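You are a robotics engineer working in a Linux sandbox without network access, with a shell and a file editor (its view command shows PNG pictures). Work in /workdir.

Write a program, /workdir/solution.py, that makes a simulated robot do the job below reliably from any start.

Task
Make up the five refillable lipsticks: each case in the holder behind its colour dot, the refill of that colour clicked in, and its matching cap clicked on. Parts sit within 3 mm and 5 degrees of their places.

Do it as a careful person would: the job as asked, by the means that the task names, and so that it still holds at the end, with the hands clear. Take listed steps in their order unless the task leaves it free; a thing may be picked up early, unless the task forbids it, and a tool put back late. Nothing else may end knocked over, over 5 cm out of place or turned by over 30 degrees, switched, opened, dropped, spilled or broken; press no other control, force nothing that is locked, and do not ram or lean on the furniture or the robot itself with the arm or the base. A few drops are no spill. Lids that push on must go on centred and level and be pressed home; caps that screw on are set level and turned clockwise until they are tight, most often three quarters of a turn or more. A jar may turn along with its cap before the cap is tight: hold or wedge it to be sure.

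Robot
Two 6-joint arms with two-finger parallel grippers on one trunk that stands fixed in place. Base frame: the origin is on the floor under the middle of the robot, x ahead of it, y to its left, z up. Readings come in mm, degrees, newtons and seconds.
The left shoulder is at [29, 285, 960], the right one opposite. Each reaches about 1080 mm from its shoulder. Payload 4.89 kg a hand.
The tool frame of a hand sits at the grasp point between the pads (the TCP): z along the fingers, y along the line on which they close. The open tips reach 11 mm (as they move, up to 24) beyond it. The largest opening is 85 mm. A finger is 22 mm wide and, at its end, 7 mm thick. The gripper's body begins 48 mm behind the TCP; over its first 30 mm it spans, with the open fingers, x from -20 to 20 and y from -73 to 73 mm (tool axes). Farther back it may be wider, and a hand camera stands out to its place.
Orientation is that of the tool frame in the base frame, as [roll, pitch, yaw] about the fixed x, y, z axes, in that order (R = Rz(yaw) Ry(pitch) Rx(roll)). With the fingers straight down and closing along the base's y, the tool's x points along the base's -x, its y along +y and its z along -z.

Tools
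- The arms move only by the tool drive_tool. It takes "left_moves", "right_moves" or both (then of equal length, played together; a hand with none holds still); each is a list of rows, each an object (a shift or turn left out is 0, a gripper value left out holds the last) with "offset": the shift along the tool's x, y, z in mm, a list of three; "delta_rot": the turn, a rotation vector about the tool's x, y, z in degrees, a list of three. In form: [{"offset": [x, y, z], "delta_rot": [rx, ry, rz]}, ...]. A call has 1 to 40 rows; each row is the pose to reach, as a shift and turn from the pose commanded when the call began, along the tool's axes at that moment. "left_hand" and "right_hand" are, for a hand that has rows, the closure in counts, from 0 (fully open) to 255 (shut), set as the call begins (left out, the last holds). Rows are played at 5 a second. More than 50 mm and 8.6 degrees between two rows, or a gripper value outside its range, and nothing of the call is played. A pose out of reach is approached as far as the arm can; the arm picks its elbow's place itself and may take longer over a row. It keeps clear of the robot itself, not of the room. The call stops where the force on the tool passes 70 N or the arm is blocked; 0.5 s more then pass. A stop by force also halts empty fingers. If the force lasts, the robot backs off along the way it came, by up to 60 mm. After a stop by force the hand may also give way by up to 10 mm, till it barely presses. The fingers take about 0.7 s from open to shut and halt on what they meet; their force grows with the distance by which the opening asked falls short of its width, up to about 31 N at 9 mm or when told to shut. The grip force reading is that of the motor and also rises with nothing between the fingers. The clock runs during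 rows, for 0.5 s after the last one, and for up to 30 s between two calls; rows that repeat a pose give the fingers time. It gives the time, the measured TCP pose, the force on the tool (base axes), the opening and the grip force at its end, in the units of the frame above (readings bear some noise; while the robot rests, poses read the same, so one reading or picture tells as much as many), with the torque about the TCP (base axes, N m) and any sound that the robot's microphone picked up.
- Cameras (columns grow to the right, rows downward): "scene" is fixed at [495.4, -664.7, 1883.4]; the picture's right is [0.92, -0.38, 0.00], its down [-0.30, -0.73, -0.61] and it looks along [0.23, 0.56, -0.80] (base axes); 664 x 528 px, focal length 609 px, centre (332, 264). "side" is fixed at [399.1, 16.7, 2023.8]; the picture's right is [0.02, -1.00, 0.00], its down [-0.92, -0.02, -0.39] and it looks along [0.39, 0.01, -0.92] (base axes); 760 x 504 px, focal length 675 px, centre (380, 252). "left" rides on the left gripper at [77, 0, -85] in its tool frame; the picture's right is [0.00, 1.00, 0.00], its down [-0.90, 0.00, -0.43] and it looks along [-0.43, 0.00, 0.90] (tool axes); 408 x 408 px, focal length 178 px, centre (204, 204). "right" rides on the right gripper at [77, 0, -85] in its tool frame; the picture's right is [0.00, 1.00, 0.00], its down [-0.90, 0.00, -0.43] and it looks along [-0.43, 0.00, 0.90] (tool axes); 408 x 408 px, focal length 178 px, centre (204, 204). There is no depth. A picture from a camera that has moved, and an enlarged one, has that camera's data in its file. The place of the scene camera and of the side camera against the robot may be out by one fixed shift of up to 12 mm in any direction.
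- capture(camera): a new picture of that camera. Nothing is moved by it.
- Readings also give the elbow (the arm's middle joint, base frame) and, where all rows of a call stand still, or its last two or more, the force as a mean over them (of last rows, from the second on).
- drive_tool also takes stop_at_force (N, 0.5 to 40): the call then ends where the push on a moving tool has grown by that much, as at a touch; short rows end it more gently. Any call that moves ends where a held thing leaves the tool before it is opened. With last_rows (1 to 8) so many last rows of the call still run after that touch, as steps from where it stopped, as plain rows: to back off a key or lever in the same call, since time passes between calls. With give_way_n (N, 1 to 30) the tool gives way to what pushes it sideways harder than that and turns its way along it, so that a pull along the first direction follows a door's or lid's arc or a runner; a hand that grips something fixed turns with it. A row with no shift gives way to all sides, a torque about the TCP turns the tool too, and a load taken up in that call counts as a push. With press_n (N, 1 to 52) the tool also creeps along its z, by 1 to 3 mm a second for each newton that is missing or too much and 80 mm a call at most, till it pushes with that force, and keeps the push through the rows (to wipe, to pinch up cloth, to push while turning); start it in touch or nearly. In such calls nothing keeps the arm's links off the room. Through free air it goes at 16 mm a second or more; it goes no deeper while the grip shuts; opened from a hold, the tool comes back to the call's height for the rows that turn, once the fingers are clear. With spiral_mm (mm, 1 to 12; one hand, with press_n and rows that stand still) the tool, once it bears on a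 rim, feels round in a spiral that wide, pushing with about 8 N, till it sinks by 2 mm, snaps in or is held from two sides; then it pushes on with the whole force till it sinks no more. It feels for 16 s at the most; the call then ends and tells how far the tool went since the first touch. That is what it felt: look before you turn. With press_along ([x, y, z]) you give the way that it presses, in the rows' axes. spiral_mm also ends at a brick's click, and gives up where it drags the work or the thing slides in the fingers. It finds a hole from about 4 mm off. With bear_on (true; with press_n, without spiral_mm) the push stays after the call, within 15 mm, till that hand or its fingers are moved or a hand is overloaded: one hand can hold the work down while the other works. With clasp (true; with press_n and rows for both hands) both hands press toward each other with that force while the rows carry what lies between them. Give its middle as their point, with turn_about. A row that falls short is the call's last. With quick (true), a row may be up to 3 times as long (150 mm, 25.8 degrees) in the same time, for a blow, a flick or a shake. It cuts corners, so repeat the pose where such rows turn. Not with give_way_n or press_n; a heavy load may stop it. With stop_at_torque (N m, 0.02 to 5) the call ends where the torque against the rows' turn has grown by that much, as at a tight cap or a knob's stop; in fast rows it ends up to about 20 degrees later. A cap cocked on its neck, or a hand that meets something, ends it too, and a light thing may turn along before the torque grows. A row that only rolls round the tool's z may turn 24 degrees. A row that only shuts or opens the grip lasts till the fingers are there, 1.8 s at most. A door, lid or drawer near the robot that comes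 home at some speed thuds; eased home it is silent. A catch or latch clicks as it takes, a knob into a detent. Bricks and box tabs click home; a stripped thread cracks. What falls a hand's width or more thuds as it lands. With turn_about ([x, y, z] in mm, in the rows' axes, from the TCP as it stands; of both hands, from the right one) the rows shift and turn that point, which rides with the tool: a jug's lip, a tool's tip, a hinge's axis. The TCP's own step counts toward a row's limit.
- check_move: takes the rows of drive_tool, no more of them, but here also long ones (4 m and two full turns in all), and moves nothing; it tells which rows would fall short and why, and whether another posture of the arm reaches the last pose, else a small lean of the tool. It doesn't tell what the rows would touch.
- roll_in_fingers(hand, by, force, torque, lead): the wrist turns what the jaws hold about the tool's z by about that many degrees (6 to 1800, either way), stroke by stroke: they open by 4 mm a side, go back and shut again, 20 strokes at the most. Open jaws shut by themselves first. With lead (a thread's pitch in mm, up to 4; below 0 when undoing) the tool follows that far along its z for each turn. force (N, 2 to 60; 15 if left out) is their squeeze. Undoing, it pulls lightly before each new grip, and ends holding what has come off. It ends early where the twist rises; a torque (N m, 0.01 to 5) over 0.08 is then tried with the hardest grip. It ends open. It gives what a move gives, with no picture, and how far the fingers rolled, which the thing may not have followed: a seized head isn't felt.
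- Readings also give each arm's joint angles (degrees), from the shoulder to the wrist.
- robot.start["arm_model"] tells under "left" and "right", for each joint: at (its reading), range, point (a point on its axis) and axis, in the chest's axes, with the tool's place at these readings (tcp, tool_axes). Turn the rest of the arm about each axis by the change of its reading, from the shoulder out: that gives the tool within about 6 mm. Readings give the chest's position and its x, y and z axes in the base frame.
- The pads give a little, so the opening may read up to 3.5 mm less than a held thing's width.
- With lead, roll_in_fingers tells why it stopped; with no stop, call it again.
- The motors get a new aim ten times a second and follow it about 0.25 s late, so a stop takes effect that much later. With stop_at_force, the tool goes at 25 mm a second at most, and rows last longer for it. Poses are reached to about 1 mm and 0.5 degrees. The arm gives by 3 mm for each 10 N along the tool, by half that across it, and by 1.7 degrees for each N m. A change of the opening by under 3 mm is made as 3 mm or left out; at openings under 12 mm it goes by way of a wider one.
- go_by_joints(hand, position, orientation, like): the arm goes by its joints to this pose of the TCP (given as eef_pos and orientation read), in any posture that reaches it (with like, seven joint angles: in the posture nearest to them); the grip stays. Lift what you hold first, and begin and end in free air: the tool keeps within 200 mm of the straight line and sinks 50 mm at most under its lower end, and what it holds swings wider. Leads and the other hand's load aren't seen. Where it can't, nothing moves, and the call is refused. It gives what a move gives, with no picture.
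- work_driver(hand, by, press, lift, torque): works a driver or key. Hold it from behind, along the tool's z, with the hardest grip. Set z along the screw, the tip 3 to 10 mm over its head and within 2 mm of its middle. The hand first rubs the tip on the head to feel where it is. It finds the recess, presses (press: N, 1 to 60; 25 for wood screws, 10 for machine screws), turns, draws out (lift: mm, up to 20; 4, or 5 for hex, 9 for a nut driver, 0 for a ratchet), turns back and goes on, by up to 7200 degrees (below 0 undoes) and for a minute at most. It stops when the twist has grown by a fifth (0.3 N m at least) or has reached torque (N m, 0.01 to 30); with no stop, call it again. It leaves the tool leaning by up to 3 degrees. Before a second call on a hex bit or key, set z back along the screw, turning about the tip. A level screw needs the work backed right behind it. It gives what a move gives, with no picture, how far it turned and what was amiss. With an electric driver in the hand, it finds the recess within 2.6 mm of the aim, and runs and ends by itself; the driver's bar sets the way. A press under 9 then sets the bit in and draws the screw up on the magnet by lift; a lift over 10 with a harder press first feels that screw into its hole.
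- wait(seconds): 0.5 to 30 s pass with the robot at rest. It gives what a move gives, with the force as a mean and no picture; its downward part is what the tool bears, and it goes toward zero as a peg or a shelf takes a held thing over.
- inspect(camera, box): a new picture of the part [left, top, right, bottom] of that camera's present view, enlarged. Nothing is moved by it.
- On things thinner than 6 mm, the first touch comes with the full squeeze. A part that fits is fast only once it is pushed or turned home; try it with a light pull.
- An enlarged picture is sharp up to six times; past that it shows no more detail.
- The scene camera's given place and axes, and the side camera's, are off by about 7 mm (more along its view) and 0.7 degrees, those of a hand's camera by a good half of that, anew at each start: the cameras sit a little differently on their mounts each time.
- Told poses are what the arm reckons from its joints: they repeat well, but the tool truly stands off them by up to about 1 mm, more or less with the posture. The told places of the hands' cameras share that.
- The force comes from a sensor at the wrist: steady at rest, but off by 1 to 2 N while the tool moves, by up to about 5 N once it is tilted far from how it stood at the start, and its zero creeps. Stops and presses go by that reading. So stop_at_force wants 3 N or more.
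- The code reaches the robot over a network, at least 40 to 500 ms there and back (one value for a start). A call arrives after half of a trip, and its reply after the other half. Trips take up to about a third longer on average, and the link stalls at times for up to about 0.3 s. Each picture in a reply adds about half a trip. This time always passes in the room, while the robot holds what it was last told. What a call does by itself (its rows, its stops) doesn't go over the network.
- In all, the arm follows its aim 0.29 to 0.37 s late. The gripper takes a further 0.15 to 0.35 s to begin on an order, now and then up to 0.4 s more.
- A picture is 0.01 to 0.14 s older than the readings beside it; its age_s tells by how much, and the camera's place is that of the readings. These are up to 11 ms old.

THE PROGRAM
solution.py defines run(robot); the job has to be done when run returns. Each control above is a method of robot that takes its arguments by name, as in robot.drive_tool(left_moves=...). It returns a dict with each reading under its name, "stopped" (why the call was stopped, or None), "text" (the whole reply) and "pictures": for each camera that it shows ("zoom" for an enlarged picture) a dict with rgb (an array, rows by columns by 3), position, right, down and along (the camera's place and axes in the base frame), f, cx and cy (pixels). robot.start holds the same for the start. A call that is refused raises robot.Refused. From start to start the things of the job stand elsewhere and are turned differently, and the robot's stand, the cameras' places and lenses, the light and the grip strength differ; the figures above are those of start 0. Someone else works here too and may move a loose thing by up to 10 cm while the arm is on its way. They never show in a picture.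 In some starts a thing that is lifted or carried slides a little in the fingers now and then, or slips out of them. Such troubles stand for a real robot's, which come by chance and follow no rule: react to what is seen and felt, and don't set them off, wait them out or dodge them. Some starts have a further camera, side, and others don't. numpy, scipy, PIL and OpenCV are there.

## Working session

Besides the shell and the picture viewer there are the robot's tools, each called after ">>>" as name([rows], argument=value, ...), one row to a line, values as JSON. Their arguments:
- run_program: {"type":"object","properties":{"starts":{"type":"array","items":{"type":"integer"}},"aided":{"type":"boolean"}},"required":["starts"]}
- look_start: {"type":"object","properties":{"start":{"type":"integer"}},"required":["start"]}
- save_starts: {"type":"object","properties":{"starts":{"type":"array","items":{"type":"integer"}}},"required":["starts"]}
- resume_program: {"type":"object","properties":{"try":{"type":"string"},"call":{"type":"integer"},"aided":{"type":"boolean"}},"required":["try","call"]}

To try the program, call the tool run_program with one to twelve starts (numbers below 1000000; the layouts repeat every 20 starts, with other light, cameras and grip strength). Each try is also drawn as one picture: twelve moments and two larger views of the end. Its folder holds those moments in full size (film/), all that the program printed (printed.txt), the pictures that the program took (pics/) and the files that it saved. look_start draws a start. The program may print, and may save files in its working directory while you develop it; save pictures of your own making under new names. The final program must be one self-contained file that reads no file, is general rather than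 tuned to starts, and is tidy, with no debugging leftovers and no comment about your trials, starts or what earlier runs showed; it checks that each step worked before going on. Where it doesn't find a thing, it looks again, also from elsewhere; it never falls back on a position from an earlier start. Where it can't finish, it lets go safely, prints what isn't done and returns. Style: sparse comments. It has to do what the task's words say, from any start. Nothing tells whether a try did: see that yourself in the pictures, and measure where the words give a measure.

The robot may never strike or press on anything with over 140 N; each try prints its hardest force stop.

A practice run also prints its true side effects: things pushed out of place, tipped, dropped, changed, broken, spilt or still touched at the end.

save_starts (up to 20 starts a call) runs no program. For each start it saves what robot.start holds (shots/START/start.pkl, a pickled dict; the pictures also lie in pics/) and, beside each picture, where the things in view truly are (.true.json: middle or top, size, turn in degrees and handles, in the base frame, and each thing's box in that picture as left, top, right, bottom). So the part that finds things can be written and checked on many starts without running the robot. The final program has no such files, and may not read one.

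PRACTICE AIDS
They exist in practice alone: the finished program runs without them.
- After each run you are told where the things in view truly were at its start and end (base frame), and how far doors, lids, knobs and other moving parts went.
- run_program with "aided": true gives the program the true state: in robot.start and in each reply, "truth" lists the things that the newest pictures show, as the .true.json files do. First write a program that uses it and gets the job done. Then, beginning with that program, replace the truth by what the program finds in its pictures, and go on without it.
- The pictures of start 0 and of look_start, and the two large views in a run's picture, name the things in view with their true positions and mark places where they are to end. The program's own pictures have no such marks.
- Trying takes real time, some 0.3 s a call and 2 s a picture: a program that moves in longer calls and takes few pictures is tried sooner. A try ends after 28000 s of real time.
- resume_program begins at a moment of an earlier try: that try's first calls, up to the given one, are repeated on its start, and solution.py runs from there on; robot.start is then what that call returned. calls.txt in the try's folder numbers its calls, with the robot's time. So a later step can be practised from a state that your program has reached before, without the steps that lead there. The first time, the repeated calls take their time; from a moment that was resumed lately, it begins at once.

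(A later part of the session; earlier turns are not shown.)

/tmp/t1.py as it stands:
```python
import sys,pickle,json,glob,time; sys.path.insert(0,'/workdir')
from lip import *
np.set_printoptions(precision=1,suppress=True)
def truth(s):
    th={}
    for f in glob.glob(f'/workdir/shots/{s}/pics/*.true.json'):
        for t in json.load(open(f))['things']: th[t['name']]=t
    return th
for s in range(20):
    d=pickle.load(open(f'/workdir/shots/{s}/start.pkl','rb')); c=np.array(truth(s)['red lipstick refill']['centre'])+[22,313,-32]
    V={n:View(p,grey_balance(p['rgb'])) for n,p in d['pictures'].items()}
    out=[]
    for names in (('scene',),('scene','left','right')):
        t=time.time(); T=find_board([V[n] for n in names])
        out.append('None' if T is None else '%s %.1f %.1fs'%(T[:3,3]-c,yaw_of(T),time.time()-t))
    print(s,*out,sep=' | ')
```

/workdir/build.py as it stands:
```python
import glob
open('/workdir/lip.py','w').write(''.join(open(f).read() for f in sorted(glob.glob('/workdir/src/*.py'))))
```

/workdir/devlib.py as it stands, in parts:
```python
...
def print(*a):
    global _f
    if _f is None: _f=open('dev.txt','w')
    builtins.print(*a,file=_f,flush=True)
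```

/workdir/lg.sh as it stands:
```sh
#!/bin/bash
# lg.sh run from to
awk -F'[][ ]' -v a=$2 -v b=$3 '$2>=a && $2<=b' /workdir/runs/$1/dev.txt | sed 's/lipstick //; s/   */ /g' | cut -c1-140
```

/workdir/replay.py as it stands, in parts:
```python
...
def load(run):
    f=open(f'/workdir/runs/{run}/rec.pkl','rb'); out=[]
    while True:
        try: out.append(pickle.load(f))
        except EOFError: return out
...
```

>>> run_program(starts=[200,201,210,212,216,217,218,219])

```text
start 200: the program ran to its end; ended at 586 s after 300 calls; force stops 0; side effects: none; picture: runs/016_start200/film.png
truly, at the start (base frame, mm): red lipstick case middle [767.0, 207.0, 786.0], turned -102.0 degrees; pink lipstick case middle [767.0, 99.0, 786.0], turned -95.0 degrees; orange lipstick case middle [767.0, 315.0, 786.0], turned -88.0 degrees; purple lipstick case middle [776.0, 146.0, 786.0], turned 11.0 degrees; brown lipstick case middle [767.0, 261.0, 786.0], turned -74.0 degrees; red lipstick refill middle [785.0, -373.0, 801.0], turned -90.0 degrees; pink lipstick refill middle [829.0, -229.0, 801.0], turned -90.0 degrees; orange lipstick refill middle [829.0, -421.0, 801.0], turned -90.0 degrees; purple lipstick refill middle [829.0, -325.0, 801.0], turned -90.0 degrees; brown lipstick refill middle [785.0, -277.0, 801.0], turned -90.0 degrees; red lipstick cap middle [847.0, 99.0, 794.0], turned -80.0 degrees; pink lipstick cap middle [847.0, 261.0, 794.0], turned -86.0 degrees; orange lipstick cap middle [847.0, 153.0, 794.0], turned -92.0 degrees; purple lipstick cap middle [851.0, 300.0, 780.0], turned -138.0 degrees; brown lipstick cap middle [847.0, 207.0, 794.0], turned -104.0 degrees; lipstick kit board middle [807.0, -60.0,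 773.0], turned -90.0 degrees
truly, at the end (base frame, mm): red lipstick case middle [811.0, 32.0, 798.0], turned -90.0 degrees; pink lipstick case middle [811.0, -14.0, 798.0], turned -90.0 degrees; orange lipstick case middle [810.0, -60.0, 798.0], turned -90.0 degrees; purple lipstick case middle [810.0, -106.0, 798.0], turned 0.0 degrees; brown lipstick case middle [810.0, -152.0, 798.0], turned -90.0 degrees; red lipstick refill middle [811.0, 32.0, 826.0], turned -90.0 degrees; pink lipstick refill middle [811.0, -14.0, 826.0], turned -90.0 degrees; orange lipstick refill middle [810.0, -60.0, 826.0], turned -90.0 degrees; purple lipstick refill middle [810.0, -106.0, 826.0], turned -90.0 degrees; brown lipstick refill middle [810.0, -152.0, 826.0], turned -90.0 degrees; red lipstick cap middle [811.0, 32.0, 841.0], turned -90.0 degrees; pink lipstick cap middle [811.0, -14.0, 841.0], turned -90.0 degrees; orange lipstick cap middle [810.0, -60.0, 841.0], turned 0.0 degrees; purple lipstick cap middle [810.0, -106.0, 841.0], turned 180.0 degrees; brown lipstick cap middle [810.0, -152.0, 841.0], turned -90.0 degrees; clear plastic bag middle [606.0, 652.0, 773.0]
Trouble: the orange cap left the fingers
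All five lipsticks are made up.

start 201: the program ran to its end; ended at 500 s after 264 calls; force stops 0; side effects: none; picture: runs/016_start201/film.png
truly, at the start (base frame, mm): red lipstick case middle [717.0, 307.0, 786.0], turned -102.0 degrees; pink lipstick case middle [717.0, 199.0, 786.0], turned -95.0 degrees; orange lipstick case middle [717.0, 415.0, 786.0], turned -88.0 degrees; purple lipstick case middle [717.0, 253.0, 786.0], turned -81.0 degrees; brown lipstick case middle [717.0, 361.0, 786.0], turned -74.0 degrees; red lipstick refill middle [735.0, -273.0, 801.0], turned -90.0 degrees; pink lipstick refill middle [779.0, -129.0, 801.0], turned -90.0 degrees; orange lipstick refill middle [779.0, -321.0, 801.0], turned -90.0 degrees; purple lipstick refill middle [779.0, -225.0, 801.0], turned -90.0 degrees; brown lipstick refill middle [735.0, -177.0, 801.0], turned -90.0 degrees; red lipstick cap middle [797.0, 199.0, 794.0], turned -80.0 degrees; pink lipstick cap middle [797.0, 361.0, 794.0], turned -86.0 degrees; orange lipstick cap middle [797.0, 253.0, 794.0], turned -92.0 degrees; purple lipstick cap middle [797.0, 415.0, 794.0], turned -98.0 degrees; brown lipstick cap middle [797.0, 307.0, 794.0], turned -104.0 degrees; lipstick kit board middle [757.0, 40.0, 773.0], turned -90.0 degrees
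truly, at the end (base frame, mm): red lipstick case middle [763.0, 132.0, 798.0], turned -90.0 degrees; pink lipstick case middle [763.0, 85.0, 798.0], turned -90.0 degrees; orange lipstick case middle [763.0, 40.0, 798.0], turned -90.0 degrees; purple lipstick case middle [763.0, -6.0, 798.0], turned -90.0 degrees; brown lipstick case middle [762.0, -52.0, 798.0], turned -90.0 degrees; red lipstick refill middle [763.0, 132.0, 826.0], turned -90.0 degrees; pink lipstick refill middle [763.0, 85.0, 826.0], turned -90.0 degrees; orange lipstick refill middle [763.0, 40.0, 826.0], turned -91.0 degrees; purple lipstick refill middle [763.0, -6.0, 826.0], turned -90.0 degrees; brown lipstick refill middle [762.0, -52.0, 826.0], turned -90.0 degrees; red lipstick cap middle [763.0, 132.0, 841.0], turned -90.0 degrees; pink lipstick cap middle [763.0, 85.0, 841.0], turned -91.0 degrees; orange lipstick cap middle [763.0, 40.0, 841.0], turned -91.0 degrees; purple lipstick cap middle [763.0, -6.0, 841.0], turned -91.0 degrees; brown lipstick cap middle [762.0, -52.0, 841.0], turned -90.0 degrees; clear plastic bag middle [556.0, 752.0, 773.0]
All five lipsticks are made up.

start 210: the program ran to its end; ended at 709 s after 366 calls; force stops 0; side effects: none; picture: runs/016_start210/film.png
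truly, at the start (base frame, mm): red lipstick case middle [837.0, 151.0, 786.0], turned 12.0 degrees; pink lipstick case middle [817.0, 49.0, 786.0], turned -95.0 degrees; orange lipstick case middle [817.0, 265.0, 786.0], turned -88.0 degrees; purple lipstick case middle [817.0, 103.0, 786.0], turned -81.0 degrees; brown lipstick case middle [817.0, 211.0, 786.0], turned -74.0 degrees; red lipstick refill middle [835.0, -423.0, 801.0], turned -90.0 degrees; pink lipstick refill middle [879.0, -279.0, 801.0], turned -90.0 degrees; orange lipstick refill middle [879.0, -471.0, 801.0], turned -90.0 degrees; purple lipstick refill middle [879.0, -375.0, 801.0], turned -90.0 degrees; brown lipstick refill middle [835.0, -327.0, 801.0], turned -90.0 degrees; red lipstick cap middle [897.0, 49.0, 794.0], turned -80.0 degrees; pink lipstick cap middle [902.0, 224.0, 780.0], turned -168.0 degrees; orange lipstick cap middle [912.0, 106.0, 780.0], turned -162.0 degrees; purple lipstick cap middle [897.0, 265.0, 794.0], turned -98.0 degrees; brown lipstick cap middle [897.0, 157.0, 794.0], turned -104.0 degrees; lipstick kit board middle [857.0, -110.0, 773.0], turned -90.0 degrees
truly, at the end (base frame, mm): red lipstick case middle [863.0, -19.0, 798.0], turned 0.0 degrees; pink lipstick case middle [862.0, -64.0, 798.0], turned -90.0 degrees; orange lipstick case middle [863.0, -110.0, 798.0], turned -90.0 degrees; purple lipstick case middle [863.0, -156.0, 798.0], turned -91.0 degrees; brown lipstick case middle [863.0, -202.0, 798.0], turned -90.0 degrees; red lipstick refill middle [863.0, -19.0, 826.0], turned -81.0 degrees; pink lipstick refill middle [862.0, -64.0, 826.0], turned -105.0 degrees; orange lipstick refill middle [863.0, -110.0, 826.0], turned -91.0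 degrees; purple lipstick refill middle [863.0, -156.0, 826.0], turned -90.0 degrees; brown lipstick refill middle [863.0, -202.0, 826.0], turned -90.0 degrees; red lipstick cap middle [863.0, -19.0, 841.0], turned -90.0 degrees; pink lipstick cap middle [862.0, -64.0, 841.0], turned 90.0 degrees; orange lipstick cap middle [863.0, -110.0, 841.0], turned 180.0 degrees; purple lipstick cap middle [863.0, -156.0, 841.0], turned -90.0 degrees; brown lipstick cap middle [863.0, -202.0, 841.0], turned -90.0 degrees; clear plastic bag middle [656.0, 602.0, 773.0]
Trouble: the red refill left the fingers
All five lipsticks are made up.

start 212: the program ran to its end; ended at 630 s after 294 calls; force stops 0; side effects: none; picture: runs/016_start212/film.png
truly, at the start (base frame, mm): red lipstick case middle [667.0, 257.0, 786.0], turned -102.0 degrees; pink lipstick case middle [661.0, 161.0, 786.0], turned 114.0 degrees; orange lipstick case middle [679.0, 383.0, 786.0], turned -62.0 degrees; purple lipstick case middle [667.0, 203.0, 786.0], turned -81.0 degrees; brown lipstick case middle [667.0, 311.0, 786.0], turned -74.0 degrees; red lipstick refill middle [685.0, -323.0, 801.0], turned -90.0 degrees; pink lipstick refill middle [729.0, -179.0, 801.0], turned -90.0 degrees; orange lipstick refill middle [729.0, -371.0, 801.0], turned -90.0 degrees; purple lipstick refill middle [729.0, -275.0, 801.0], turned -90.0 degrees; brown lipstick refill middle [685.0, -227.0, 801.0], turned -90.0 degrees; red lipstick cap middle [747.0, 149.0, 794.0], turned -80.0 degrees; pink lipstick cap middle [747.0, 311.0, 794.0], turned -86.0 degrees; orange lipstick cap middle [745.0, 216.0, 780.0], turned -132.0 degrees; purple lipstick cap middle [747.0, 365.0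, 794.0], turned -98.0 degrees; brown lipstick cap middle [747.0, 257.0, 794.0], turned -104.0 degrees; slim lipstick cap middle [886.0, -293.0, 828.0], turned 170.0 degrees
truly, at the end (base frame, mm): red lipstick case middle [713.0, 82.0, 798.0], turned -90.0 degrees; pink lipstick case middle [713.0, 35.0, 798.0], turned 180.0 degrees; orange lipstick case middle [713.0, -10.0, 798.0], turned -90.0 degrees; purple lipstick case middle [713.0, -57.0, 798.0], turned -90.0 degrees; brown lipstick case middle [712.0, -103.0, 798.0], turned -90.0 degrees; red lipstick refill middle [713.0, 82.0, 826.0], turned -90.0 degrees; pink lipstick refill middle [713.0, 35.0, 826.0], turned -90.0 degrees; orange lipstick refill middle [713.0, -10.0, 826.0], turned -90.0 degrees; purple lipstick refill middle [713.0, -57.0, 826.0], turned -90.0 degrees; brown lipstick refill middle [712.0, -103.0, 826.0], turned -90.0 degrees; red lipstick cap middle [713.0, 82.0, 841.0], turned -90.0 degrees; pink lipstick cap middle [713.0, 35.0, 841.0], turned -90.0 degrees; orange lipstick cap middle [713.0, -10.0, 841.0], turned 180.0 degrees; purple lipstick cap middle [713.0, -57.0, 841.0], turned -90.0 degrees; brown lipstick cap middle [712.0, -103.0, 841.0], turned -90.0 degrees; clear plastic bag middle [506.0, 702.0, 773.0]
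All five lipsticks are made up.

start 216: the program ran to its end; ended at 659 s after 325 calls; force stops 0; side effects: none; picture: runs/016_start216/film.png
truly, at the start (base frame, mm): red lipstick case middle [817.0, 207.0, 786.0], turned -102.0 degrees; pink lipstick case middle [817.0, 99.0, 786.0], turned -95.0 degrees; orange lipstick case middle [817.0, 315.0, 786.0], turned -88.0 degrees; purple lipstick case middle [817.0, 153.0, 786.0], turned -81.0 degrees; brown lipstick case middle [817.0, 261.0, 786.0], turned -74.0 degrees; red lipstick refill middle [835.0, -373.0, 801.0], turned -90.0 degrees; pink lipstick refill middle [879.0, -229.0, 801.0], turned -90.0 degrees; orange lipstick refill middle [879.0, -421.0, 801.0], turned -90.0 degrees; purple lipstick refill middle [879.0, -325.0, 801.0], turned -90.0 degrees; brown lipstick refill middle [835.0, -277.0, 801.0], turned -90.0 degrees; red lipstick cap middle [897.0, 99.0, 794.0], turned -80.0 degrees; pink lipstick cap middle [897.0, 261.0, 794.0], turned -86.0 degrees; orange lipstick cap middle [897.0, 153.0, 794.0], turned -92.0 degrees; purple lipstick cap middle [880.0, 301.0, 780.0], turned -135.0 degrees; brown lipstick cap middle [897.0, 207.0, 794.0], turned -104.0 degrees
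truly, at the end (base frame, mm): red lipstick case middle [863.0, 32.0, 798.0], turned -90.0 degrees; pink lipstick case middle [863.0, -14.0, 798.0], turned -90.0 degrees; orange lipstick case middle [862.0, -60.0, 798.0], turned -90.0 degrees; purple lipstick case middle [863.0, -107.0, 798.0], turned -90.0 degrees; brown lipstick case middle [863.0, -152.0, 798.0], turned -90.0 degrees; red lipstick refill middle [863.0, 32.0, 826.0], turned -90.0 degrees; pink lipstick refill middle [863.0, -14.0, 826.0], turned -90.0 degrees; orange lipstick refill middle [862.0, -60.0, 826.0], turned -90.0 degrees; purple lipstick refill middle [863.0, -107.0, 826.0], turned -90.0 degrees; brown lipstick refill middle [863.0, -152.0, 826.0], turned -90.0 degrees; red lipstick cap middle [863.0, 32.0, 841.0], turned -90.0 degrees; pink lipstick cap middle [863.0, -14.0, 841.0], turned 0.0 degrees; orange lipstick cap middle [862.0, -60.0, 841.0], turned -90.0 degrees; purple lipstick cap middle [863.0, -107.0, 841.0], turned 180.0 degrees; brown lipstick cap middle [863.0, -152.0, 841.0], turned -89.0 degrees; clear plastic bag middle [656.0, 652.0, 773.0]
Trouble: the brown cap left the fingers
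All five lipsticks are made up.

start 217: the program ran to its end; ended at 582 s after 290 calls; force stops 0; side effects: none; picture: runs/016_start217/film.png
truly, at the start (base frame, mm): red lipstick case middle [817.0, 357.0, 786.0], turned -102.0 degrees; pink lipstick case middle [817.0, 249.0, 786.0], turned -95.0 degrees; orange lipstick case middle [817.0, 465.0, 786.0], turned -88.0 degrees; purple lipstick case middle [831.0, 306.0, 786.0], turned 104.0 degrees; brown lipstick case middle [817.0, 411.0, 786.0], turned -74.0 degrees; red lipstick refill middle [835.0, -223.0, 801.0], turned -90.0 degrees; pink lipstick refill middle [879.0, -79.0, 801.0], turned -90.0 degrees; orange lipstick refill middle [879.0, -271.0, 801.0], turned -90.0 degrees; purple lipstick refill middle [879.0, -175.0, 801.0], turned -90.0 degrees; brown lipstick refill middle [835.0, -127.0, 801.0], turned -90.0 degrees; red lipstick cap middle [897.0, 249.0, 794.0], turned -80.0 degrees; pink lipstick cap middle [897.0, 411.0, 794.0], turned -86.0 degrees; orange lipstick cap middle [897.0, 303.0, 794.0], turned -92.0 degrees; purple lipstick cap middle [897.0, 465.0, 794.0], turned -98.0 degrees; brown lipstick cap middle [901.0, 369.0, 780.0], turned -149.0 degrees
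truly, at the end (base frame, mm): red lipstick case middle [863.0, 182.0, 798.0], turned -90.0 degrees; pink lipstick case middle [863.0, 135.0, 798.0], turned -90.0 degrees; orange lipstick case middle [863.0, 90.0, 798.0], turned -90.0 degrees; purple lipstick case middle [863.0, 44.0, 798.0], turned 90.0 degrees; brown lipstick case middle [863.0, -2.0, 798.0], turned -90.0 degrees; red lipstick refill middle [863.0, 182.0, 826.0], turned -90.0 degrees; pink lipstick refill middle [863.0, 135.0, 826.0], turned -108.0 degrees; orange lipstick refill middle [863.0, 90.0, 826.0], turned -90.0 degrees; purple lipstick refill middle [863.0, 44.0, 826.0], turned -90.0 degrees; brown lipstick refill middle [863.0, -2.0, 826.0], turned -90.0 degrees; red lipstick cap middle [863.0, 182.0, 841.0], turned -90.0 degrees; pink lipstick cap middle [863.0, 135.0, 841.0], turned -90.0 degrees; orange lipstick cap middle [863.0, 90.0, 841.0], turned -90.0 degrees; purple lipstick cap middle [863.0, 44.0, 841.0], turned -90.0 degrees; brown lipstick cap middle [863.0, -2.0, 841.0], turned 179.0 degrees
All five lipsticks are made up.

start 218: the program ran to its end; ended at 596 s after 309 calls; force stops 0; side effects: none; picture: runs/016_start218/film.png
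truly, at the start (base frame, mm): red lipstick case middle [717.0, 307.0, 786.0], turned -102.0 degrees; pink lipstick case middle [717.0, 199.0, 786.0], turned -95.0 degrees; orange lipstick case middle [717.0, 415.0, 786.0], turned -88.0 degrees; purple lipstick case middle [717.0, 253.0, 786.0], turned -81.0 degrees; brown lipstick case middle [717.0, 361.0, 786.0], turned -74.0 degrees; red lipstick refill middle [735.0, -273.0, 801.0], turned -90.0 degrees; pink lipstick refill middle [779.0, -129.0, 801.0], turned -90.0 degrees; orange lipstick refill middle [779.0, -321.0, 801.0], turned -90.0 degrees; purple lipstick refill middle [779.0, -225.0, 801.0], turned -90.0 degrees; brown lipstick refill middle [735.0, -177.0, 801.0], turned -90.0 degrees; red lipstick cap middle [797.0, 199.0, 794.0], turned -80.0 degrees; pink lipstick cap middle [797.0, 361.0, 794.0], turned -86.0 degrees; orange lipstick cap middle [797.0, 253.0, 794.0], turned -92.0 degrees; purple lipstick cap middle [797.0, 415.0, 794.0], turned -98.0 degrees; brown lipstick cap middle [809.0, 293.0, 780.0], turned -159.0 degrees; eye pencil middle [919.0, -318.0, 835.0], turned -89.0 degrees
truly, at the end (base frame, mm): red lipstick case middle [763.0, 132.0, 798.0], turned -90.0 degrees; pink lipstick case middle [762.0, 85.0, 798.0], turned -90.0 degrees; orange lipstick case middle [763.0, 40.0, 798.0], turned -90.0 degrees; purple lipstick case middle [763.0, -7.0, 798.0], turned -90.0 degrees; brown lipstick case middle [763.0, -53.0, 798.0], turned -90.0 degrees; red lipstick refill middle [763.0, 132.0, 826.0], turned -9.0 degrees; pink lipstick refill middle [762.0, 85.0, 826.0], turned -90.0 degrees; orange lipstick refill middle [763.0, 40.0, 826.0], turned -90.0 degrees; purple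 lipstick refill middle [763.0, -7.0, 826.0], turned -90.0 degrees; brown lipstick refill middle [763.0, -53.0, 826.0], turned -90.0 degrees; red lipstick cap middle [763.0, 132.0, 841.0], turned -90.0 degrees; pink lipstick cap middle [762.0, 85.0, 841.0], turned -91.0 degrees; orange lipstick cap middle [763.0, 40.0, 841.0], turned -90.0 degrees; purple lipstick cap middle [763.0, -7.0, 841.0], turned -90.0 degrees; brown lipstick cap middle [763.0, -53.0, 841.0], turned 180.0 degrees; clear plastic bag middle [556.0, 752.0, 773.0]
Trouble: the red refill left the fingers
All five lipsticks are made up.

start 219: the program ran to its end; ended at 539 s after 288 calls; force stops 0; side effects: none; picture: runs/016_start219/film.png
truly, at the start (base frame, mm): red lipstick case middle [667.0, 357.0, 786.0], turned -102.0 degrees; pink lipstick case middle [664.0, 260.0, 786.0], turned 103.0 degrees; orange lipstick case middle [667.0, 465.0, 786.0], turned -88.0 degrees; purple lipstick case middle [667.0, 303.0, 786.0], turned -81.0 degrees; brown lipstick case middle [658.0, 409.0, 786.0], turned 125.0 degrees; red lipstick refill middle [685.0, -223.0, 801.0], turned -90.0 degrees; pink lipstick refill middle [729.0, -79.0, 801.0], turned -90.0 degrees; orange lipstick refill middle [729.0, -271.0, 801.0], turned -90.0 degrees; purple lipstick refill middle [729.0, -175.0, 801.0], turned -90.0 degrees; brown lipstick refill middle [685.0, -127.0, 801.0], turned -90.0 degrees; red lipstick cap middle [747.0, 249.0, 794.0], turned -80.0 degrees; pink lipstick cap middle [737.0, 403.0, 780.0], turned -156.0 degrees; orange lipstick cap middle [747.0, 303.0, 794.0], turned -92.0 degrees; purple lipstick cap middle [728.0, 481.0, 780.0], turned 67.0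 degrees; brown lipstick cap middle [747.0, 357.0, 794.0], turned -104.0 degrees; lipstick kit board middle [707.0, 90.0, 773.0], turned -90.0 degrees
truly, at the end (base frame, mm): red lipstick case middle [713.0, 181.0, 798.0], turned -90.0 degrees; pink lipstick case middle [713.0, 135.0, 798.0], turned -180.0 degrees; orange lipstick case middle [712.0, 89.0, 798.0], turned -90.0 degrees; purple lipstick case middle [713.0, 44.0, 798.0], turned -90.0 degrees; brown lipstick case middle [713.0, -2.0, 798.0], turned 90.0 degrees; red lipstick refill middle [713.0, 181.0, 826.0], turned -90.0 degrees; pink lipstick refill middle [713.0, 135.0, 826.0], turned -90.0 degrees; orange lipstick refill middle [712.0, 89.0, 826.0], turned -90.0 degrees; purple lipstick refill middle [713.0, 44.0, 826.0], turned -91.0 degrees; brown lipstick refill middle [713.0, -2.0, 826.0], turned -90.0 degrees; red lipstick cap middle [713.0, 181.0, 841.0], turned -90.0 degrees; pink lipstick cap middle [713.0, 135.0, 841.0], turned 0.0 degrees; orange lipstick cap middle [712.0, 89.0, 841.0], turned -90.0 degrees; purple lipstick cap middle [713.0, 44.0, 841.0], turned 180.0 degrees; brown lipstick cap middle [713.0, -2.0, 841.0], turned 179.0 degrees
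All five lipsticks are made up.
```

```bash
cd /workdir; ls runs/016_start200 | head; ls runs/016_start200/pics | wc -l; head -c 1500 runs/016_start200/calls.txt; for s in 200 210 216 218; do echo == $s; grep -n -i "left the\|thud\|slip" runs/016_start$s/calls.txt | cut -c1-400; done
```

```text
calls.txt
film
film.png
pics
printed.txt
solution.py
160
1 4.3 s drive_tool
2 6.2 s drive_tool
3 9.2 s drive_tool
4 9.3 s inspect
5 11.1 s drive_tool
6 11.2 s inspect
7 13.3 s drive_tool
8 13.4 s inspect
9 16.2 s drive_tool
10 16.3 s inspect
11 19.2 s drive_tool
12 19.3 s inspect
13 21.5 s drive_tool
14 21.6 s inspect
15 26.5 s drive_tool
16 26.7 s inspect
17 29.6 s drive_tool
18 29.7 s inspect
19 33.4 s drive_tool
20 37.0 s drive_tool
21 37.1 s inspect
22 39.3 s drive_tool
23 39.4 s inspect
24 42.1 s drive_tool
25 42.2 s inspect
26 45.1 s drive_tool
27 45.2 s inspect
28 47.4 s drive_tool
29 47.5 s inspect
30 52.5 s drive_tool
31 52.5 s inspect
32 55.5 s drive_tool
33 55.6 s inspect
34 59.7 s drive_tool
35 62.2 s drive_tool
36 62.3 s inspect
37 65.0 s drive_tool
38 65.1 s inspect
39 67.7 s drive_tool
40 67.8 s inspect
41 72.9 s drive_tool
42 75.7 s drive_tool
43 75.8 s inspect
44 78.4 s drive_tool
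45 78.5 s inspect
46 81.2 s drive_tool
47 81.2 s inspect
48 86.0 s drive_tool
49 86.0 s inspect
50 87.3 s drive_tool
51 92.6 s drive_tool
52 94.0 s drive_tool
53 95.1 s drive_tool
54 98.5 s drive_tool
55 98.6 s inspect
56 100.0 s drive_tool
57 103.4 s drive_tool
58 104.7 s drive_tool
59 106.5 s drive_tool
60 107.9 s drive_tool
61 108.0 s inspect
62 109.5 s drive_tool
63 109.6 s inspect
64 111.0 s drive_tool
65 116.3 s drive_tool
66 117.7 s drive_tool
67 118.8 s drive_tool
68 121.8 s drive_tool
69 121.9 s inspect
70 123.3 s drive_tool
71 126.6 s drive_tool
72 128.0 s drive_tool
73 129.8 s drive_tool
74 131.1 s drive_tool
75 131.2 s inspect== 200
== 210
== 216
== 218
```

```bash
cd /workdir && sed 's/^LIMIT = .*/LIMIT = 1400/' stub.py > solution.py && grep -n "^LIMIT\|^DROPS" solution.py
```

```text
6:LIMIT = 1400
7:DROPS = 0  # per kind
```

>>> run_program(starts=[200,210,216,218], aided=true)

```text
start 200: the program ran to its end; ended at 558 s after 281 calls; force stops 0; side effects: none; picture: runs/017_start200/film.png
truly, at the start (base frame, mm): red lipstick case middle [767.0, 207.0, 786.0], turned -102.0 degrees; pink lipstick case middle [767.0, 99.0, 786.0], turned -95.0 degrees; orange lipstick case middle [767.0, 315.0, 786.0], turned -88.0 degrees; purple lipstick case middle [776.0, 146.0, 786.0], turned 11.0 degrees; brown lipstick case middle [767.0, 261.0, 786.0], turned -74.0 degrees; red lipstick refill middle [785.0, -373.0, 801.0], turned -90.0 degrees; pink lipstick refill middle [829.0, -229.0, 801.0], turned -90.0 degrees; orange lipstick refill middle [829.0, -421.0, 801.0], turned -90.0 degrees; purple lipstick refill middle [829.0, -325.0, 801.0], turned -90.0 degrees; brown lipstick refill middle [785.0, -277.0, 801.0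], turned -90.0 degrees; red lipstick cap middle [847.0, 99.0, 794.0], turned -80.0 degrees; pink lipstick cap middle [847.0, 261.0, 794.0], turned -86.0 degrees; orange lipstick cap middle [847.0, 153.0, 794.0], turned -92.0 degrees; purple lipstick cap middle [851.0, 300.0, 780.0], turned -138.0 degrees; brown lipstick cap middle [847.0, 207.0, 794.0], turned -104.0 degrees; lipstick kit board middle [807.0, -60.0, 773.0], turned -90.0 degrees
truly, at the end (base frame, mm): red lipstick case middle [812.0, 31.0, 798.0], turned -90.0 degrees; pink lipstick case middle [812.0, -15.0, 798.0], turned -90.0 degrees; orange lipstick case middle [813.0, -61.0, 798.0], turned -90.0 degrees; purple lipstick case middle [813.0, -106.0, 798.0], turned 0.0 degrees; brown lipstick case middle [813.0, -153.0, 798.0], turned -90.0 degrees; red lipstick refill middle [812.0, 31.0, 826.0], turned -89.0 degrees; pink lipstick refill middle [812.0, -15.0, 826.0], turned -91.0 degrees; orange lipstick refill middle [813.0, -61.0, 826.0], turned -90.0 degrees; purple lipstick refill middle [813.0, -106.0, 826.0], turned -90.0 degrees; brown lipstick refill middle [813.0, -153.0, 826.0], turned -90.0 degrees; red lipstick cap middle [812.0, 31.0, 841.0], turned -89.0 degrees; pink lipstick cap middle [812.0, -15.0, 841.0], turned -90.0 degrees; orange lipstick cap middle [813.0, -61.0, 841.0], turned -90.0 degrees; purple lipstick cap middle [813.0, -106.0, 841.0], turned -180.0 degrees; brown lipstick cap middle [813.0, -153.0, 841.0], turned -90.0 degrees; clear plastic bag middle [606.0, 652.0, 773.0]
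All five lipsticks are made up.

start 210: the program ran to its end; ended at 738 s after 379 calls; force stops 0; side effects: none; picture: runs/017_start210/film.png
truly, at the start (base frame, mm): red lipstick case middle [837.0, 151.0, 786.0], turned 12.0 degrees; pink lipstick case middle [817.0, 49.0, 786.0], turned -95.0 degrees; orange lipstick case middle [817.0, 265.0, 786.0], turned -88.0 degrees; purple lipstick case middle [817.0, 103.0, 786.0], turned -81.0 degrees; brown lipstick case middle [817.0, 211.0, 786.0], turned -74.0 degrees; red lipstick refill middle [835.0, -423.0, 801.0], turned -90.0 degrees; pink lipstick refill middle [879.0, -279.0, 801.0], turned -90.0 degrees; orange lipstick refill middle [879.0, -471.0, 801.0], turned -90.0 degrees; purple lipstick refill middle [879.0, -375.0, 801.0], turned -90.0 degrees; brown lipstick refill middle [835.0, -327.0, 801.0], turned -90.0 degrees; red lipstick cap middle [897.0, 49.0, 794.0], turned -80.0 degrees; pink lipstick cap middle [902.0, 224.0, 780.0], turned -168.0 degrees; orange lipstick cap middle [912.0, 106.0, 780.0], turned -162.0 degrees; purple lipstick cap middle [897.0, 265.0, 794.0], turned -98.0 degrees; brown lipstick cap middle [897.0, 157.0, 794.0], turned -104.0 degrees; lipstick kit board middle [857.0, -110.0, 773.0], turned -90.0 degrees
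truly, at the end (base frame, mm): red lipstick case middle [863.0, -18.0, 798.0], turned 0.0 degrees; pink lipstick case middle [863.0, -64.0, 798.0], turned -90.0 degrees; orange lipstick case middle [863.0, -110.0, 798.0], turned -90.0 degrees; purple lipstick case middle [863.0, -156.0, 798.0], turned -90.0 degrees; brown lipstick case middle [863.0, -202.0, 798.0], turned -90.0 degrees; red lipstick refill middle [863.0, -18.0, 826.0], turned -90.0 degrees; pink lipstick refill middle [863.0, -64.0, 826.0], turned -90.0 degrees; orange lipstick refill middle [863.0, -110.0, 826.0], turned -90.0 degrees; purple lipstick refill middle [863.0, -156.0, 826.0], turned -90.0 degrees; brown lipstick refill middle [863.0, -202.0, 826.0], turned -90.0 degrees; red lipstick cap middle [863.0, -18.0, 841.0], turned -90.0 degrees; pink lipstick cap middle [863.0, -64.0, 841.0], turned 90.0 degrees; orange lipstick cap middle [863.0, -110.0, 841.0], turned 0.0 degrees; purple lipstick cap middle [863.0, -156.0, 841.0], turned -90.0 degrees; brown lipstick cap middle [863.0, -202.0, 841.0], turned -90.0 degrees; clear plastic bag middle [656.0, 602.0, 773.0]
Trouble: the orange cap left the fingers
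All five lipsticks are made up.

start 216: the program ran to its end; ended at 627 s after 306 calls; force stops 0; side effects: none; picture: runs/017_start216/film.png
truly, at the start (base frame, mm): red lipstick case middle [817.0, 207.0, 786.0], turned -102.0 degrees; pink lipstick case middle [817.0, 99.0, 786.0], turned -95.0 degrees; orange lipstick case middle [817.0, 315.0, 786.0], turned -88.0 degrees; purple lipstick case middle [817.0, 153.0, 786.0], turned -81.0 degrees; brown lipstick case middle [817.0, 261.0, 786.0], turned -74.0 degrees; red lipstick refill middle [835.0, -373.0, 801.0], turned -90.0 degrees; pink lipstick refill middle [879.0, -229.0, 801.0], turned -90.0 degrees; orange lipstick refill middle [879.0, -421.0, 801.0], turned -90.0 degrees; purple lipstick refill middle [879.0, -325.0, 801.0], turned -90.0 degrees; brown lipstick refill middle [835.0, -277.0, 801.0], turned -90.0 degrees; red lipstick cap middle [897.0, 99.0, 794.0], turned -80.0 degrees; pink lipstick cap middle [897.0, 261.0, 794.0], turned -86.0 degrees; orange lipstick cap middle [897.0, 153.0, 794.0], turned -92.0 degrees; purple lipstick cap middle [880.0, 301.0, 780.0], turned -135.0 degrees; brown lipstick cap middle [897.0, 207.0, 794.0], turned -104.0 degrees
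truly, at the end (base frame, mm): red lipstick case middle [863.0, 31.0, 798.0], turned -90.0 degrees; pink lipstick case middle [863.0, -14.0, 798.0], turned -90.0 degrees; orange lipstick case middle [863.0, -61.0, 798.0], turned -90.0 degrees; purple lipstick case middle [863.0, -106.0, 798.0], turned -90.0 degrees; brown lipstick case middle [863.0, -152.0, 798.0], turned -90.0 degrees; red lipstick refill middle [863.0, 31.0, 826.0], turned -89.0 degrees; pink lipstick refill middle [863.0, -14.0, 826.0], turned -90.0 degrees; orange lipstick refill middle [863.0, -61.0, 826.0], turned -90.0 degrees; purple lipstick refill middle [863.0, -106.0, 826.0], turned -90.0 degrees; brown lipstick refill middle [863.0, -152.0, 826.0], turned -90.0 degrees; red lipstick cap middle [863.0, 31.0, 841.0], turned -90.0 degrees; pink lipstick cap middle [863.0, -14.0, 841.0], turned 0.0 degrees; orange lipstick cap middle [863.0, -61.0, 841.0], turned -90.0 degrees; purple lipstick cap middle [863.0, -106.0, 841.0], turned -180.0 degrees; brown lipstick cap middle [863.0, -152.0, 841.0], turned -90.0 degrees; clear plastic bag middle [656.0, 652.0, 773.0]
All five lipsticks are made up.

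start 218: the program ran to its end; ended at 538 s after 278 calls; force stops 0; side effects: none; picture: runs/017_start218/film.png
truly, at the start (base frame, mm): red lipstick case middle [717.0, 307.0, 786.0], turned -102.0 degrees; pink lipstick case middle [717.0, 199.0, 786.0], turned -95.0 degrees; orange lipstick case middle [717.0, 415.0, 786.0], turned -88.0 degrees; purple lipstick case middle [717.0, 253.0, 786.0], turned -81.0 degrees; brown lipstick case middle [717.0, 361.0, 786.0], turned -74.0 degrees; red lipstick refill middle [735.0, -273.0, 801.0], turned -90.0 degrees; pink lipstick refill middle [779.0, -129.0, 801.0], turned -90.0 degrees; orange lipstick refill middle [779.0, -321.0, 801.0], turned -90.0 degrees; purple lipstick refill middle [779.0, -225.0, 801.0], turned -90.0 degrees; brown lipstick refill middle [735.0, -177.0, 801.0], turned -90.0 degrees; red lipstick cap middle [797.0, 199.0, 794.0], turned -80.0 degrees; pink lipstick cap middle [797.0, 361.0, 794.0], turned -86.0 degrees; orange lipstick cap middle [797.0, 253.0, 794.0], turned -92.0 degrees; purple lipstick cap middle [797.0, 415.0, 794.0], turned -98.0 degrees; brown lipstick cap middle [809.0, 293.0, 780.0], turned -159.0 degrees; eye pencil middle [919.0, -318.0, 835.0], turned -89.0 degrees
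truly, at the end (base frame, mm): red lipstick case middle [763.0, 132.0, 798.0], turned -90.0 degrees; pink lipstick case middle [763.0, 86.0, 798.0], turned -90.0 degrees; orange lipstick case middle [763.0, 40.0, 798.0], turned -90.0 degrees; purple lipstick case middle [763.0, -7.0, 798.0], turned -90.0 degrees; brown lipstick case middle [762.0, -52.0, 798.0], turned -90.0 degrees; red lipstick refill middle [763.0, 132.0, 826.0], turned -90.0 degrees; pink lipstick refill middle [763.0, 86.0, 826.0], turned -89.0 degrees; orange lipstick refill middle [763.0, 40.0, 826.0], turned -90.0 degrees; purple lipstick refill middle [763.0, -7.0, 826.0], turned -90.0 degrees; brown lipstick refill middle [762.0, -52.0, 826.0], turned -90.0 degrees; red lipstick cap middle [763.0, 132.0, 841.0], turned -90.0 degrees; pink lipstick cap middle [763.0, 86.0, 841.0], turned -90.0 degrees; orange lipstick cap middle [763.0, 40.0, 841.0], turned -90.0 degrees; purple lipstick cap middle [763.0, -7.0, 841.0], turned -90.0 degrees; brown lipstick cap middle [762.0, -52.0, 841.0], turned -180.0 degrees; clear plastic bag middle [556.0, 752.0, 773.0]
All five lipsticks are made up.
```

```bash
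cd /workdir && grep -n "left the fingers" runs/017_start210/dev.txt; n=$(grep "left the fingers" runs/017_start210/dev.txt | head -1 | sed 's/\[\([0-9]*\).*/\1/'); ./lg.sh 017_start210 $((n-12)) $((n+14)); echo; ./lg.sh 015_start16 195 210; grep -h "TRUE SLIP" runs/017*/dev.txt | cut -c1-120
```

```text
233:[335 661s] PRINT Trouble: the orange cap left the fingers
[323 638s] track orange cap 29.04 29.04 [0.07 0.09 0.03] 0.12
[325 641s] drive_tool touch 
[325 641s] set down orange cap 0.91
[326 642s] TRUE MOVED orange cap [-2. 0. -1.] [792.0, -20.0, 794.0] 180.0 0
[326 642s] opened [-0.07 0.22 -0.02]
[327 644s] MOVE orange cap right lean 0 0 yaw 0 0 to [ 864. -111. 814.] 0
[330 650s] refind orange cap 63.63 [-0.92 0.27 -0.08] [ 0.04 -0.11 0.03]
[333 658s] gripped orange cap 22.9 [ 0.65 -0.13 0.09]
[335 661s] drive_tool stopped in row 5 (right hand): the held thing left the tool; the commanded pose is now the measured one 
[335 661s] TRUE SLIP orange cap [ 65.8 -0.1 146.7] tilt 90 off 90 [727.0, -22.0, 772.0]
[335 661s] PRINT Trouble: the orange cap left the fingers
[337 662s] holder [-0.47 0.49 -0.13] -0.01 0.88 394 0.88
[339 664s] holder [ 0.26 -0.2 -0.1 ] -0.03 0.88 403 0.96
[339 664s] refind red cap 71.62 [ 1.15 0.98 -0.48] [ 0.72 -0.5 -0.63]
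[339 664s] refind pink cap 76.89 [ 0.78 -0.04 -0.36] [-0.11 -0.35 0.36]
[339 664s] refind orange refill 45.84 [ 1.15 0.15 -0.32] [-0.37 -0.38 -0.03]
[339 664s] refind purple cap 71.97 [-1.21 0.77 -0.01] [ 0.17 0.94 -0.73]
[339 664s] refind brown cap 58.04 [ 1.89 -0.2 -0.56] [-0.57 -0.89 -0.91]
[345 672s] found orange cap [730. -23.1 770.9] 90 -0.77 1.07
[345 672s] MOVE orange cap right lean 45 45 yaw -180 0 to [795. -82. 768.] 0
[348 682s] refind orange cap 37.71 [-0.17 0.42 0.07] [ 0. -0.01 0.15]

[195 415s] drive_tool touch 
[195 415s] set down orange case -0.61
[196 416s] opened [-0.1 0. -0.1]
[197 417s] MOVE orange case right lean 0 0 yaw 0 0 to [861. -61. 780.] 0
[200 425s] refind orange case 53.08 [-0.02 -0.44 -0.21] [-0.04 -0.09 -0.05]
[203 433s] gripped orange case 22.9 [-0.39 0.11 0.19]
[205 436s] drive_tool stopped in row 5 (right hand): the held thing left the tool; the commanded pose is now the measured one 
[205 436s] TRUE SLIP orange case [51.7 22.4 49.5] tilt 0 off 0 [794.0, -32.0, 786.0]
[205 436s] PRINT Trouble: the orange case left the fingers
[211 408s]       TRUE SLIP pink lipstick cap [0.2 0.2 2.3] tilt 0 off 0 [812.0, -15.0, 904.0]
[254 505s]       TRUE SLIP purple lipstick cap [-0.5  2.   0.2] tilt 0 off 0 [743.0, -31.0, 818.0]
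[322 638s]       TRUE SLIP orange lipstick cap [-0.5  0.5 -0.8] tilt 3 off 3 [794.0, -20.0, 816.0]
[335 661s]       TRUE SLIP orange lipstick cap [ 65.8  -0.1 146.7] tilt 90 off 90 [727.0, -22.0, 772.0]
[357 701s]       TRUE SLIP orange lipstick cap [ 1.8  0.6 -0.7] tilt 0 off 0 [793.0, -80.0, 795.0]
[366 717s]       TRUE SLIP orange lipstick cap [-0.3 -0.2  2. ] tilt 0 off 0 [863.0, -112.0, 905.0]
[82 158s]       TRUE SLIP orange lipstick case [1.4 0.2 7.3] tilt 3 off 3 [860.0, -61.0, 828.0]
```

```bash
cd /workdir && ls runs/016_start200/pics | head -4; cat runs/016_start200/pics/$(ls runs/016_start200/pics | grep json | head -1) | head -c 600; python3 - <<'EOF'
import json,glob,numpy as np,re
np.set_printoptions(precision=0,suppress=True)
for s in (200,210,216,218):
    print('==',s)
    fs=sorted(glob.glob(f'/workdir/runs/016_start{s}/pics/*.json'))
    out=[]
    for f in fs:
        j=json.load(open(f)); p=np.array(j['position']); out.append((f.split('/')[-1][:3],p))
    print(' '.join(f'{n}:{p[0]:.0f},{p[1]:.0f},{p[2]:.0f}' for n,p in out[24:]))
EOF
```

```text
000_left.json
000_left.png
000_right.json
000_right.png
{"position": [456.0, 175.1, 1174.9], "right": [-0.0003, 1.0, 0.001], "down": [0.9027, -0.0001, 0.4304], "along": [0.4304, 0.0011, -0.9027], "f": 178.0, "cx": 204.0, "cy": 204.0, "age_s": 0.033}== 200
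059:690,316,993 062:692,223,953 070:735,32,948 077:735,32,963 079:690,106,954 087:735,-15,947 094:735,-14,962 097:690,314,955 104:734,-60,947 113:731,-58,962 117:680,126,936 124:713,-105,931 131:713,-106,945 133:659,227,923 140:694,-150,916 147:697,-151,930 149:706,-374,961 156:733,32,974 163:732,31,977 165:752,-244,963 172:733,-28,974 179:731,-30,976 181:750,-418,962 188:732,-57,974 194:732,-58,976 197:749,-327,962 203:731,-109,976 210:730,-108,977 212:706,-288,963 219:730,-162,976 225:730,-163,976 229:770,85,957 235:735,33,1016 242:734,32,993 244:770,255,961 251:733,-13,1018 257:734,-13,997 259:769,156,958 268:611,-64,1036 270:662,-64,996 273:675,-37,992 276:765,42,1047 278:718,143,993 280:836,152,957 286:732,-58,1014 293:734,-60,1002 295:741,235,924 301:699,-150,982 308:700,-151,959 310:722,295,860 318:722,-30,947 326:664,-29,954 333:730,-105,1012 339:731,-106,991 341:611,-64,1036 343:661,-64,996
== 210
059:742,268,996 062:746,129,940 070:768,-18,932 077:768,-19,951 081:744,54,948 088:788,-66,944 096:788,-66,958 099:708,262,924 107:752,-110,915 114:752,-110,932 118:728,85,934 125:771,-157,931 132:771,-156,944 134:715,176,921 141:756,-204,914 149:755,-204,929 151:744,-424,945 159:681,-108,1024 161:731,-109,982 163:728,-376,983 166:813,-279,1035 168:717,-201,986 170:833,-288,990 177:854,36,984 184:855,37,986 186:805,-285,962 193:788,-71,973 199:789,-70,975 201:805,-485,961 208:790,-124,974 215:790,-124,975 217:804,-373,961 223:790,-154,974 230:789,-152,975 232:761,-333,961 238:788,-207,973 245:789,-206,975 248:804,32,943 255:769,-17,1000 261:768,-18,977 264:821,276,960 270:717,-80,927 278:723,-85,952 284:790,-159,1011 291:788,-157,991 294:806,181,943 301:700,-139,910 308:720,-142,952 314:789,-205,1011 321:790,-203,989 324:971,255,937 331:771,80,906 337:716,80,859 344:846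,102,947 351:755,78,938 357:771,-66,997 364:772,-65,974 367:782,132,858 374:860,155,825 380:784,23,968 386:664,-20,840 388:665,-21,843 396:720,-22,952 402:790,-112,1011 408:789,-110,988 410:681,-110,1023 412:731,-109,983
== 216
060:731,317,995 063:742,224,953 071:784,32,947 078:785,32,964 080:722,108,939 088:766,-13,933 095:766,-14,948 098:722,313,939 105:766,-60,932 112:766,-60,948 116:709,135,921 123:754,-106,917 130:754,-106,932 134:744,238,952 141:717,-90,920 149:717,-90,951 156:786,-152,946 162:787,-153,961 164:745,-394,949 172:772,12,960 178:772,11,962 181:787,-244,948 187:771,-28,961 194:771,-29,962 196:805,-433,963 203:789,-73,977 210:787,-74,978 212:803,-323,963 218:786,-104,976 225:787,-105,977 227:758,-274,962 234:786,-149,975 240:787,-150,978 244:802,83,942 250:767,31,1000 257:767,32,977 259:841,258,969 265:837,257,1030 272:862,-71,1007 274:788,159,926 281:752,-60,982 287:754,-60,960 289:822,227,957 298:672,-57,1026 300:723,-57,986 303:750,127,995 306:805,222,1051 308:770,317,996 310:822,225,957 316:715,-88,926 324:719,-88,956 330:786,-151,1013 337:787,-153,991 340:869,280,966 347:662,-29,838 354:718,-29,954 360:786,-106,1012 367:787,-106,990 369:673,-57,1027 371:723,-56,986
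== 218
058:643,401,987 061:643,327,949 069:687,134,944 076:687,133,960 078:642,208,949 086:686,87,943 093:688,87,958 096:642,415,950 103:686,42,945 111:686,42,960 113:643,242,950 120:686,-5,944 127:687,-5,957 129:644,342,950 136:684,-50,943 143:686,-51,958 147:660,-275,962 156:584,41,1024 158:632,42,984 162:628,-280,996 164:707,-170,1050 166:597,-94,997 168:705,-146,962 175:688,70,975 182:690,68,976 184:705,-338,964 191:690,22,976 197:688,22,976 200:706,-239,963 206:689,-21,975 213:689,-20,978 215:662,-196,962 222:690,-70,977 228:690,-71,978 231:742,-269,985 237:559,70,823 245:621,90,960 252:689,154,974 258:689,153,974 260:723,186,953 267:686,134,1010 273:687,134,988 275:721,358,954 282:688,86,1010 288:688,88,989 290:721,258,956 297:687,41,1014 304:687,41,992 306:723,428,952 312:685,-4,1010 319:687,-5,987 321:807,313,962 328:565,12,836 335:618,11,956 341:688,-52,1012 348:687,-52,990 351:585,42,1024 353:633,42,984
```

```bash
cd /workdir && cat replay.py dbg.py drops.py t1.py; ls runs; du -sh runs; df -h . | tail -1
```

```text
import sys, pickle, glob
sys.path.insert(0,'/workdir')
import lip
from dbg import *
def load(run):
    f=open(f'/workdir/runs/{run}/rec.pkl','rb'); out=[]
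    while True:
        try: out.append(pickle.load(f))
        except EOFError: return out
class End(Exception): pass
class Replay:
    class Refused(Exception): pass
    def __init__(self, run):
        self.rec=load(run); self.start=self.rec[0][2]; self.n=0
    def __getattr__(self,name):
        def call(**kw):
            self.n+=1
            if self.n>=len(self.rec): raise End()
            nm,k,r=self.rec[self.n]
            assert nm==name,(self.n,nm,name)
            return r
        return call
def truth_of(start):
    out={}
    for f in glob.glob(f'/workdir/shots/{start%20}/pics/*.true.json'):
        for t in json.load(open(f))['things']:
            if 'lipstick' in t['name']: out[t['name']]=t
    return out
import sys,pickle,json,glob,time; sys.path.insert(0,'/workdir')
from lip import *
from PIL import Image
np.set_printoptions(precision=2,suppress=True,linewidth=170)
def draw(view,items,scale=2,solids=()):
    im=cv2.resize(np.ascontiguousarray(view.raw),None,fx=scale,fy=scale,interpolation=cv2.INTER_CUBIC)
    for model,T in items:
        e=edge_evidence(view,model,T,1)
        if e:
            for u,v in (view.project(e[0])[0]+.5)*scale-.5: cv2.circle(im,(int(u*16),int(v*16)),16,(0,255,0),-1,cv2.LINE_AA,4)
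    for s in solids:
        px,d=view.project(s.corners)
        if d.min()>5: cv2.polylines(im,[cv2.convexHull(((px+.5)*scale).astype(np.int32))],True,(0,255,255),1)
    return im
def sheet(ims,cols,name='/workdir/v/a.png'):
    ims=list(ims)+[ims[0]*0]*(-len(ims)%cols)
    Image.fromarray(np.vstack([np.hstack(ims[i:i+cols]) for i in range(0,len(ims),cols)])).save(name)
def oldfix(s,h):
    z=pickle.load(open('/workdir/v/cal004.pkl','rb'))[s,h]
    return shift(*z[:3])@turn(*-z[3:6])
def revive(e,key='view'):
    d=e[key]; t=d['told']
    v=View(dict(rgb=d['raw'],f=d['f'],cx=d['centre'][0]+.5,cy=d['centre'][1]+.5,right=t[:3,0],down=t[:3,1],along=t[:3,2],position=t[:3,3]),e['cast'])
    v.camera=d['camera']; v.tool=d['tool']
    v.fingers=v.depth=v.render([s.at(v.tool) for s in gripper_solids(round(e['gap']))])
    return v
def inhand(run):
    f=open(f'/workdir/runs/{run}/inhand.pkl','rb'); out=[]
    while True:
        try: out.append(pickle.load(f))
        except EOFError: return out
import sys,re,pickle
from replay import load
for run in sys.argv[1:]:
    rec=load(run); L=open(f'runs/{run}/dev.txt').read().splitlines()
    for l in L:
        m=re.match(r'\[(\d+) .*DROP (\w+) (\w+) (\d+) (\d+) calls (\d+)',l)
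        if not m: continue
        n=int(m[1]); name=f'{m[2]} lipstick {m[3]}'; t=None; h=None
        for k in range(n,min(n+8,len(rec))):
            for q in rec[k][2].get('truth') or []:
                if q['name']==name: t=q
        for k in range(0,n+8):
            for q in rec[k][2].get('truth') or []:
                if q['name']=='lipstick holder': h=q['centre']
        nx=next((x for x in L if int(re.match(r'\[(\d+)',x)[1])>n and f'found {m[2]} {m[3]}' in x),'')
        print(run[4:],n,m[6],m[2],m[3],f'{m[4]}/{m[5]}','rel holder',t and [int(t['centre'][0]-h[0]),int(t['centre'][1]-h[1]),int(t['centre'][2])],t and t.get('tilt'),'|',re.sub(r'found \w+ \w+','',nx))
from sv import *
for st in map(int,sys.argv[1:]) if sys.argv[1:] else data:
    s,G=scene_of(st); tr=[(t['name'],*true_pose(t)) for t in truth_of(st).values() if t['name'].split()[-1] in KINDS]
    t0=time.time(); hit=set(); line=''
    for g,y in ((0,-265),(1,265)):
        for kind,T,costs,merit in s.detect(G[g],place(s.board,(0,y,20)),170):
            m=[n for n,k,U in tr if k==kind and np.linalg.norm(middle(k,U)-middle(k,T))<4 and abs(tilt_of(U)-tilt_of(T))<10]
            if m:
                hit.add(m[0]); c=list(PALETTE).index(m[0].split()[0]); margin=np.delete(costs,c).min()-costs[c]
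                line+=f" {m[0][:3]}{kind[:3]}{'L' if tilt_of(T)>45 else ''} {merit:.0f}/{margin:.1f}"
            else: line+=f' [FALSE {kind} {middle(kind,T).round()} t{tilt_of(T):.0f} {merit:.0f}]'
    print(st,round(time.time()-t0),'MISSED',[n for n,*_ in tr if n not in hit],line)
002_start0
003_start0
004_start0
004_start1
004_start8
005_start1
006_start1
007_start1
008_start1
009_start0
010_start10
011_start10
012_start120
012_start123
012_start126
012_start129
012_start134
012_start135
012_start137
012_start139
013_start0
013_start1
013_start10
013_start17
014_start11
014_start13
014_start14
014_start15
014_start2
014_start3
014_start4
014_start5
014_start6
014_start7
014_start8
014_start9
015_start1
015_start12
015_start13
015_start16
015_start18
015_start19
016_start200
016_start201
016_start210
016_start212
016_start216
016_start217
016_start218
016_start219
017_start200
017_start210
017_start216
017_start218
3.0G	runs
/dev/vda        252G  5.0G   77G   7% /
```

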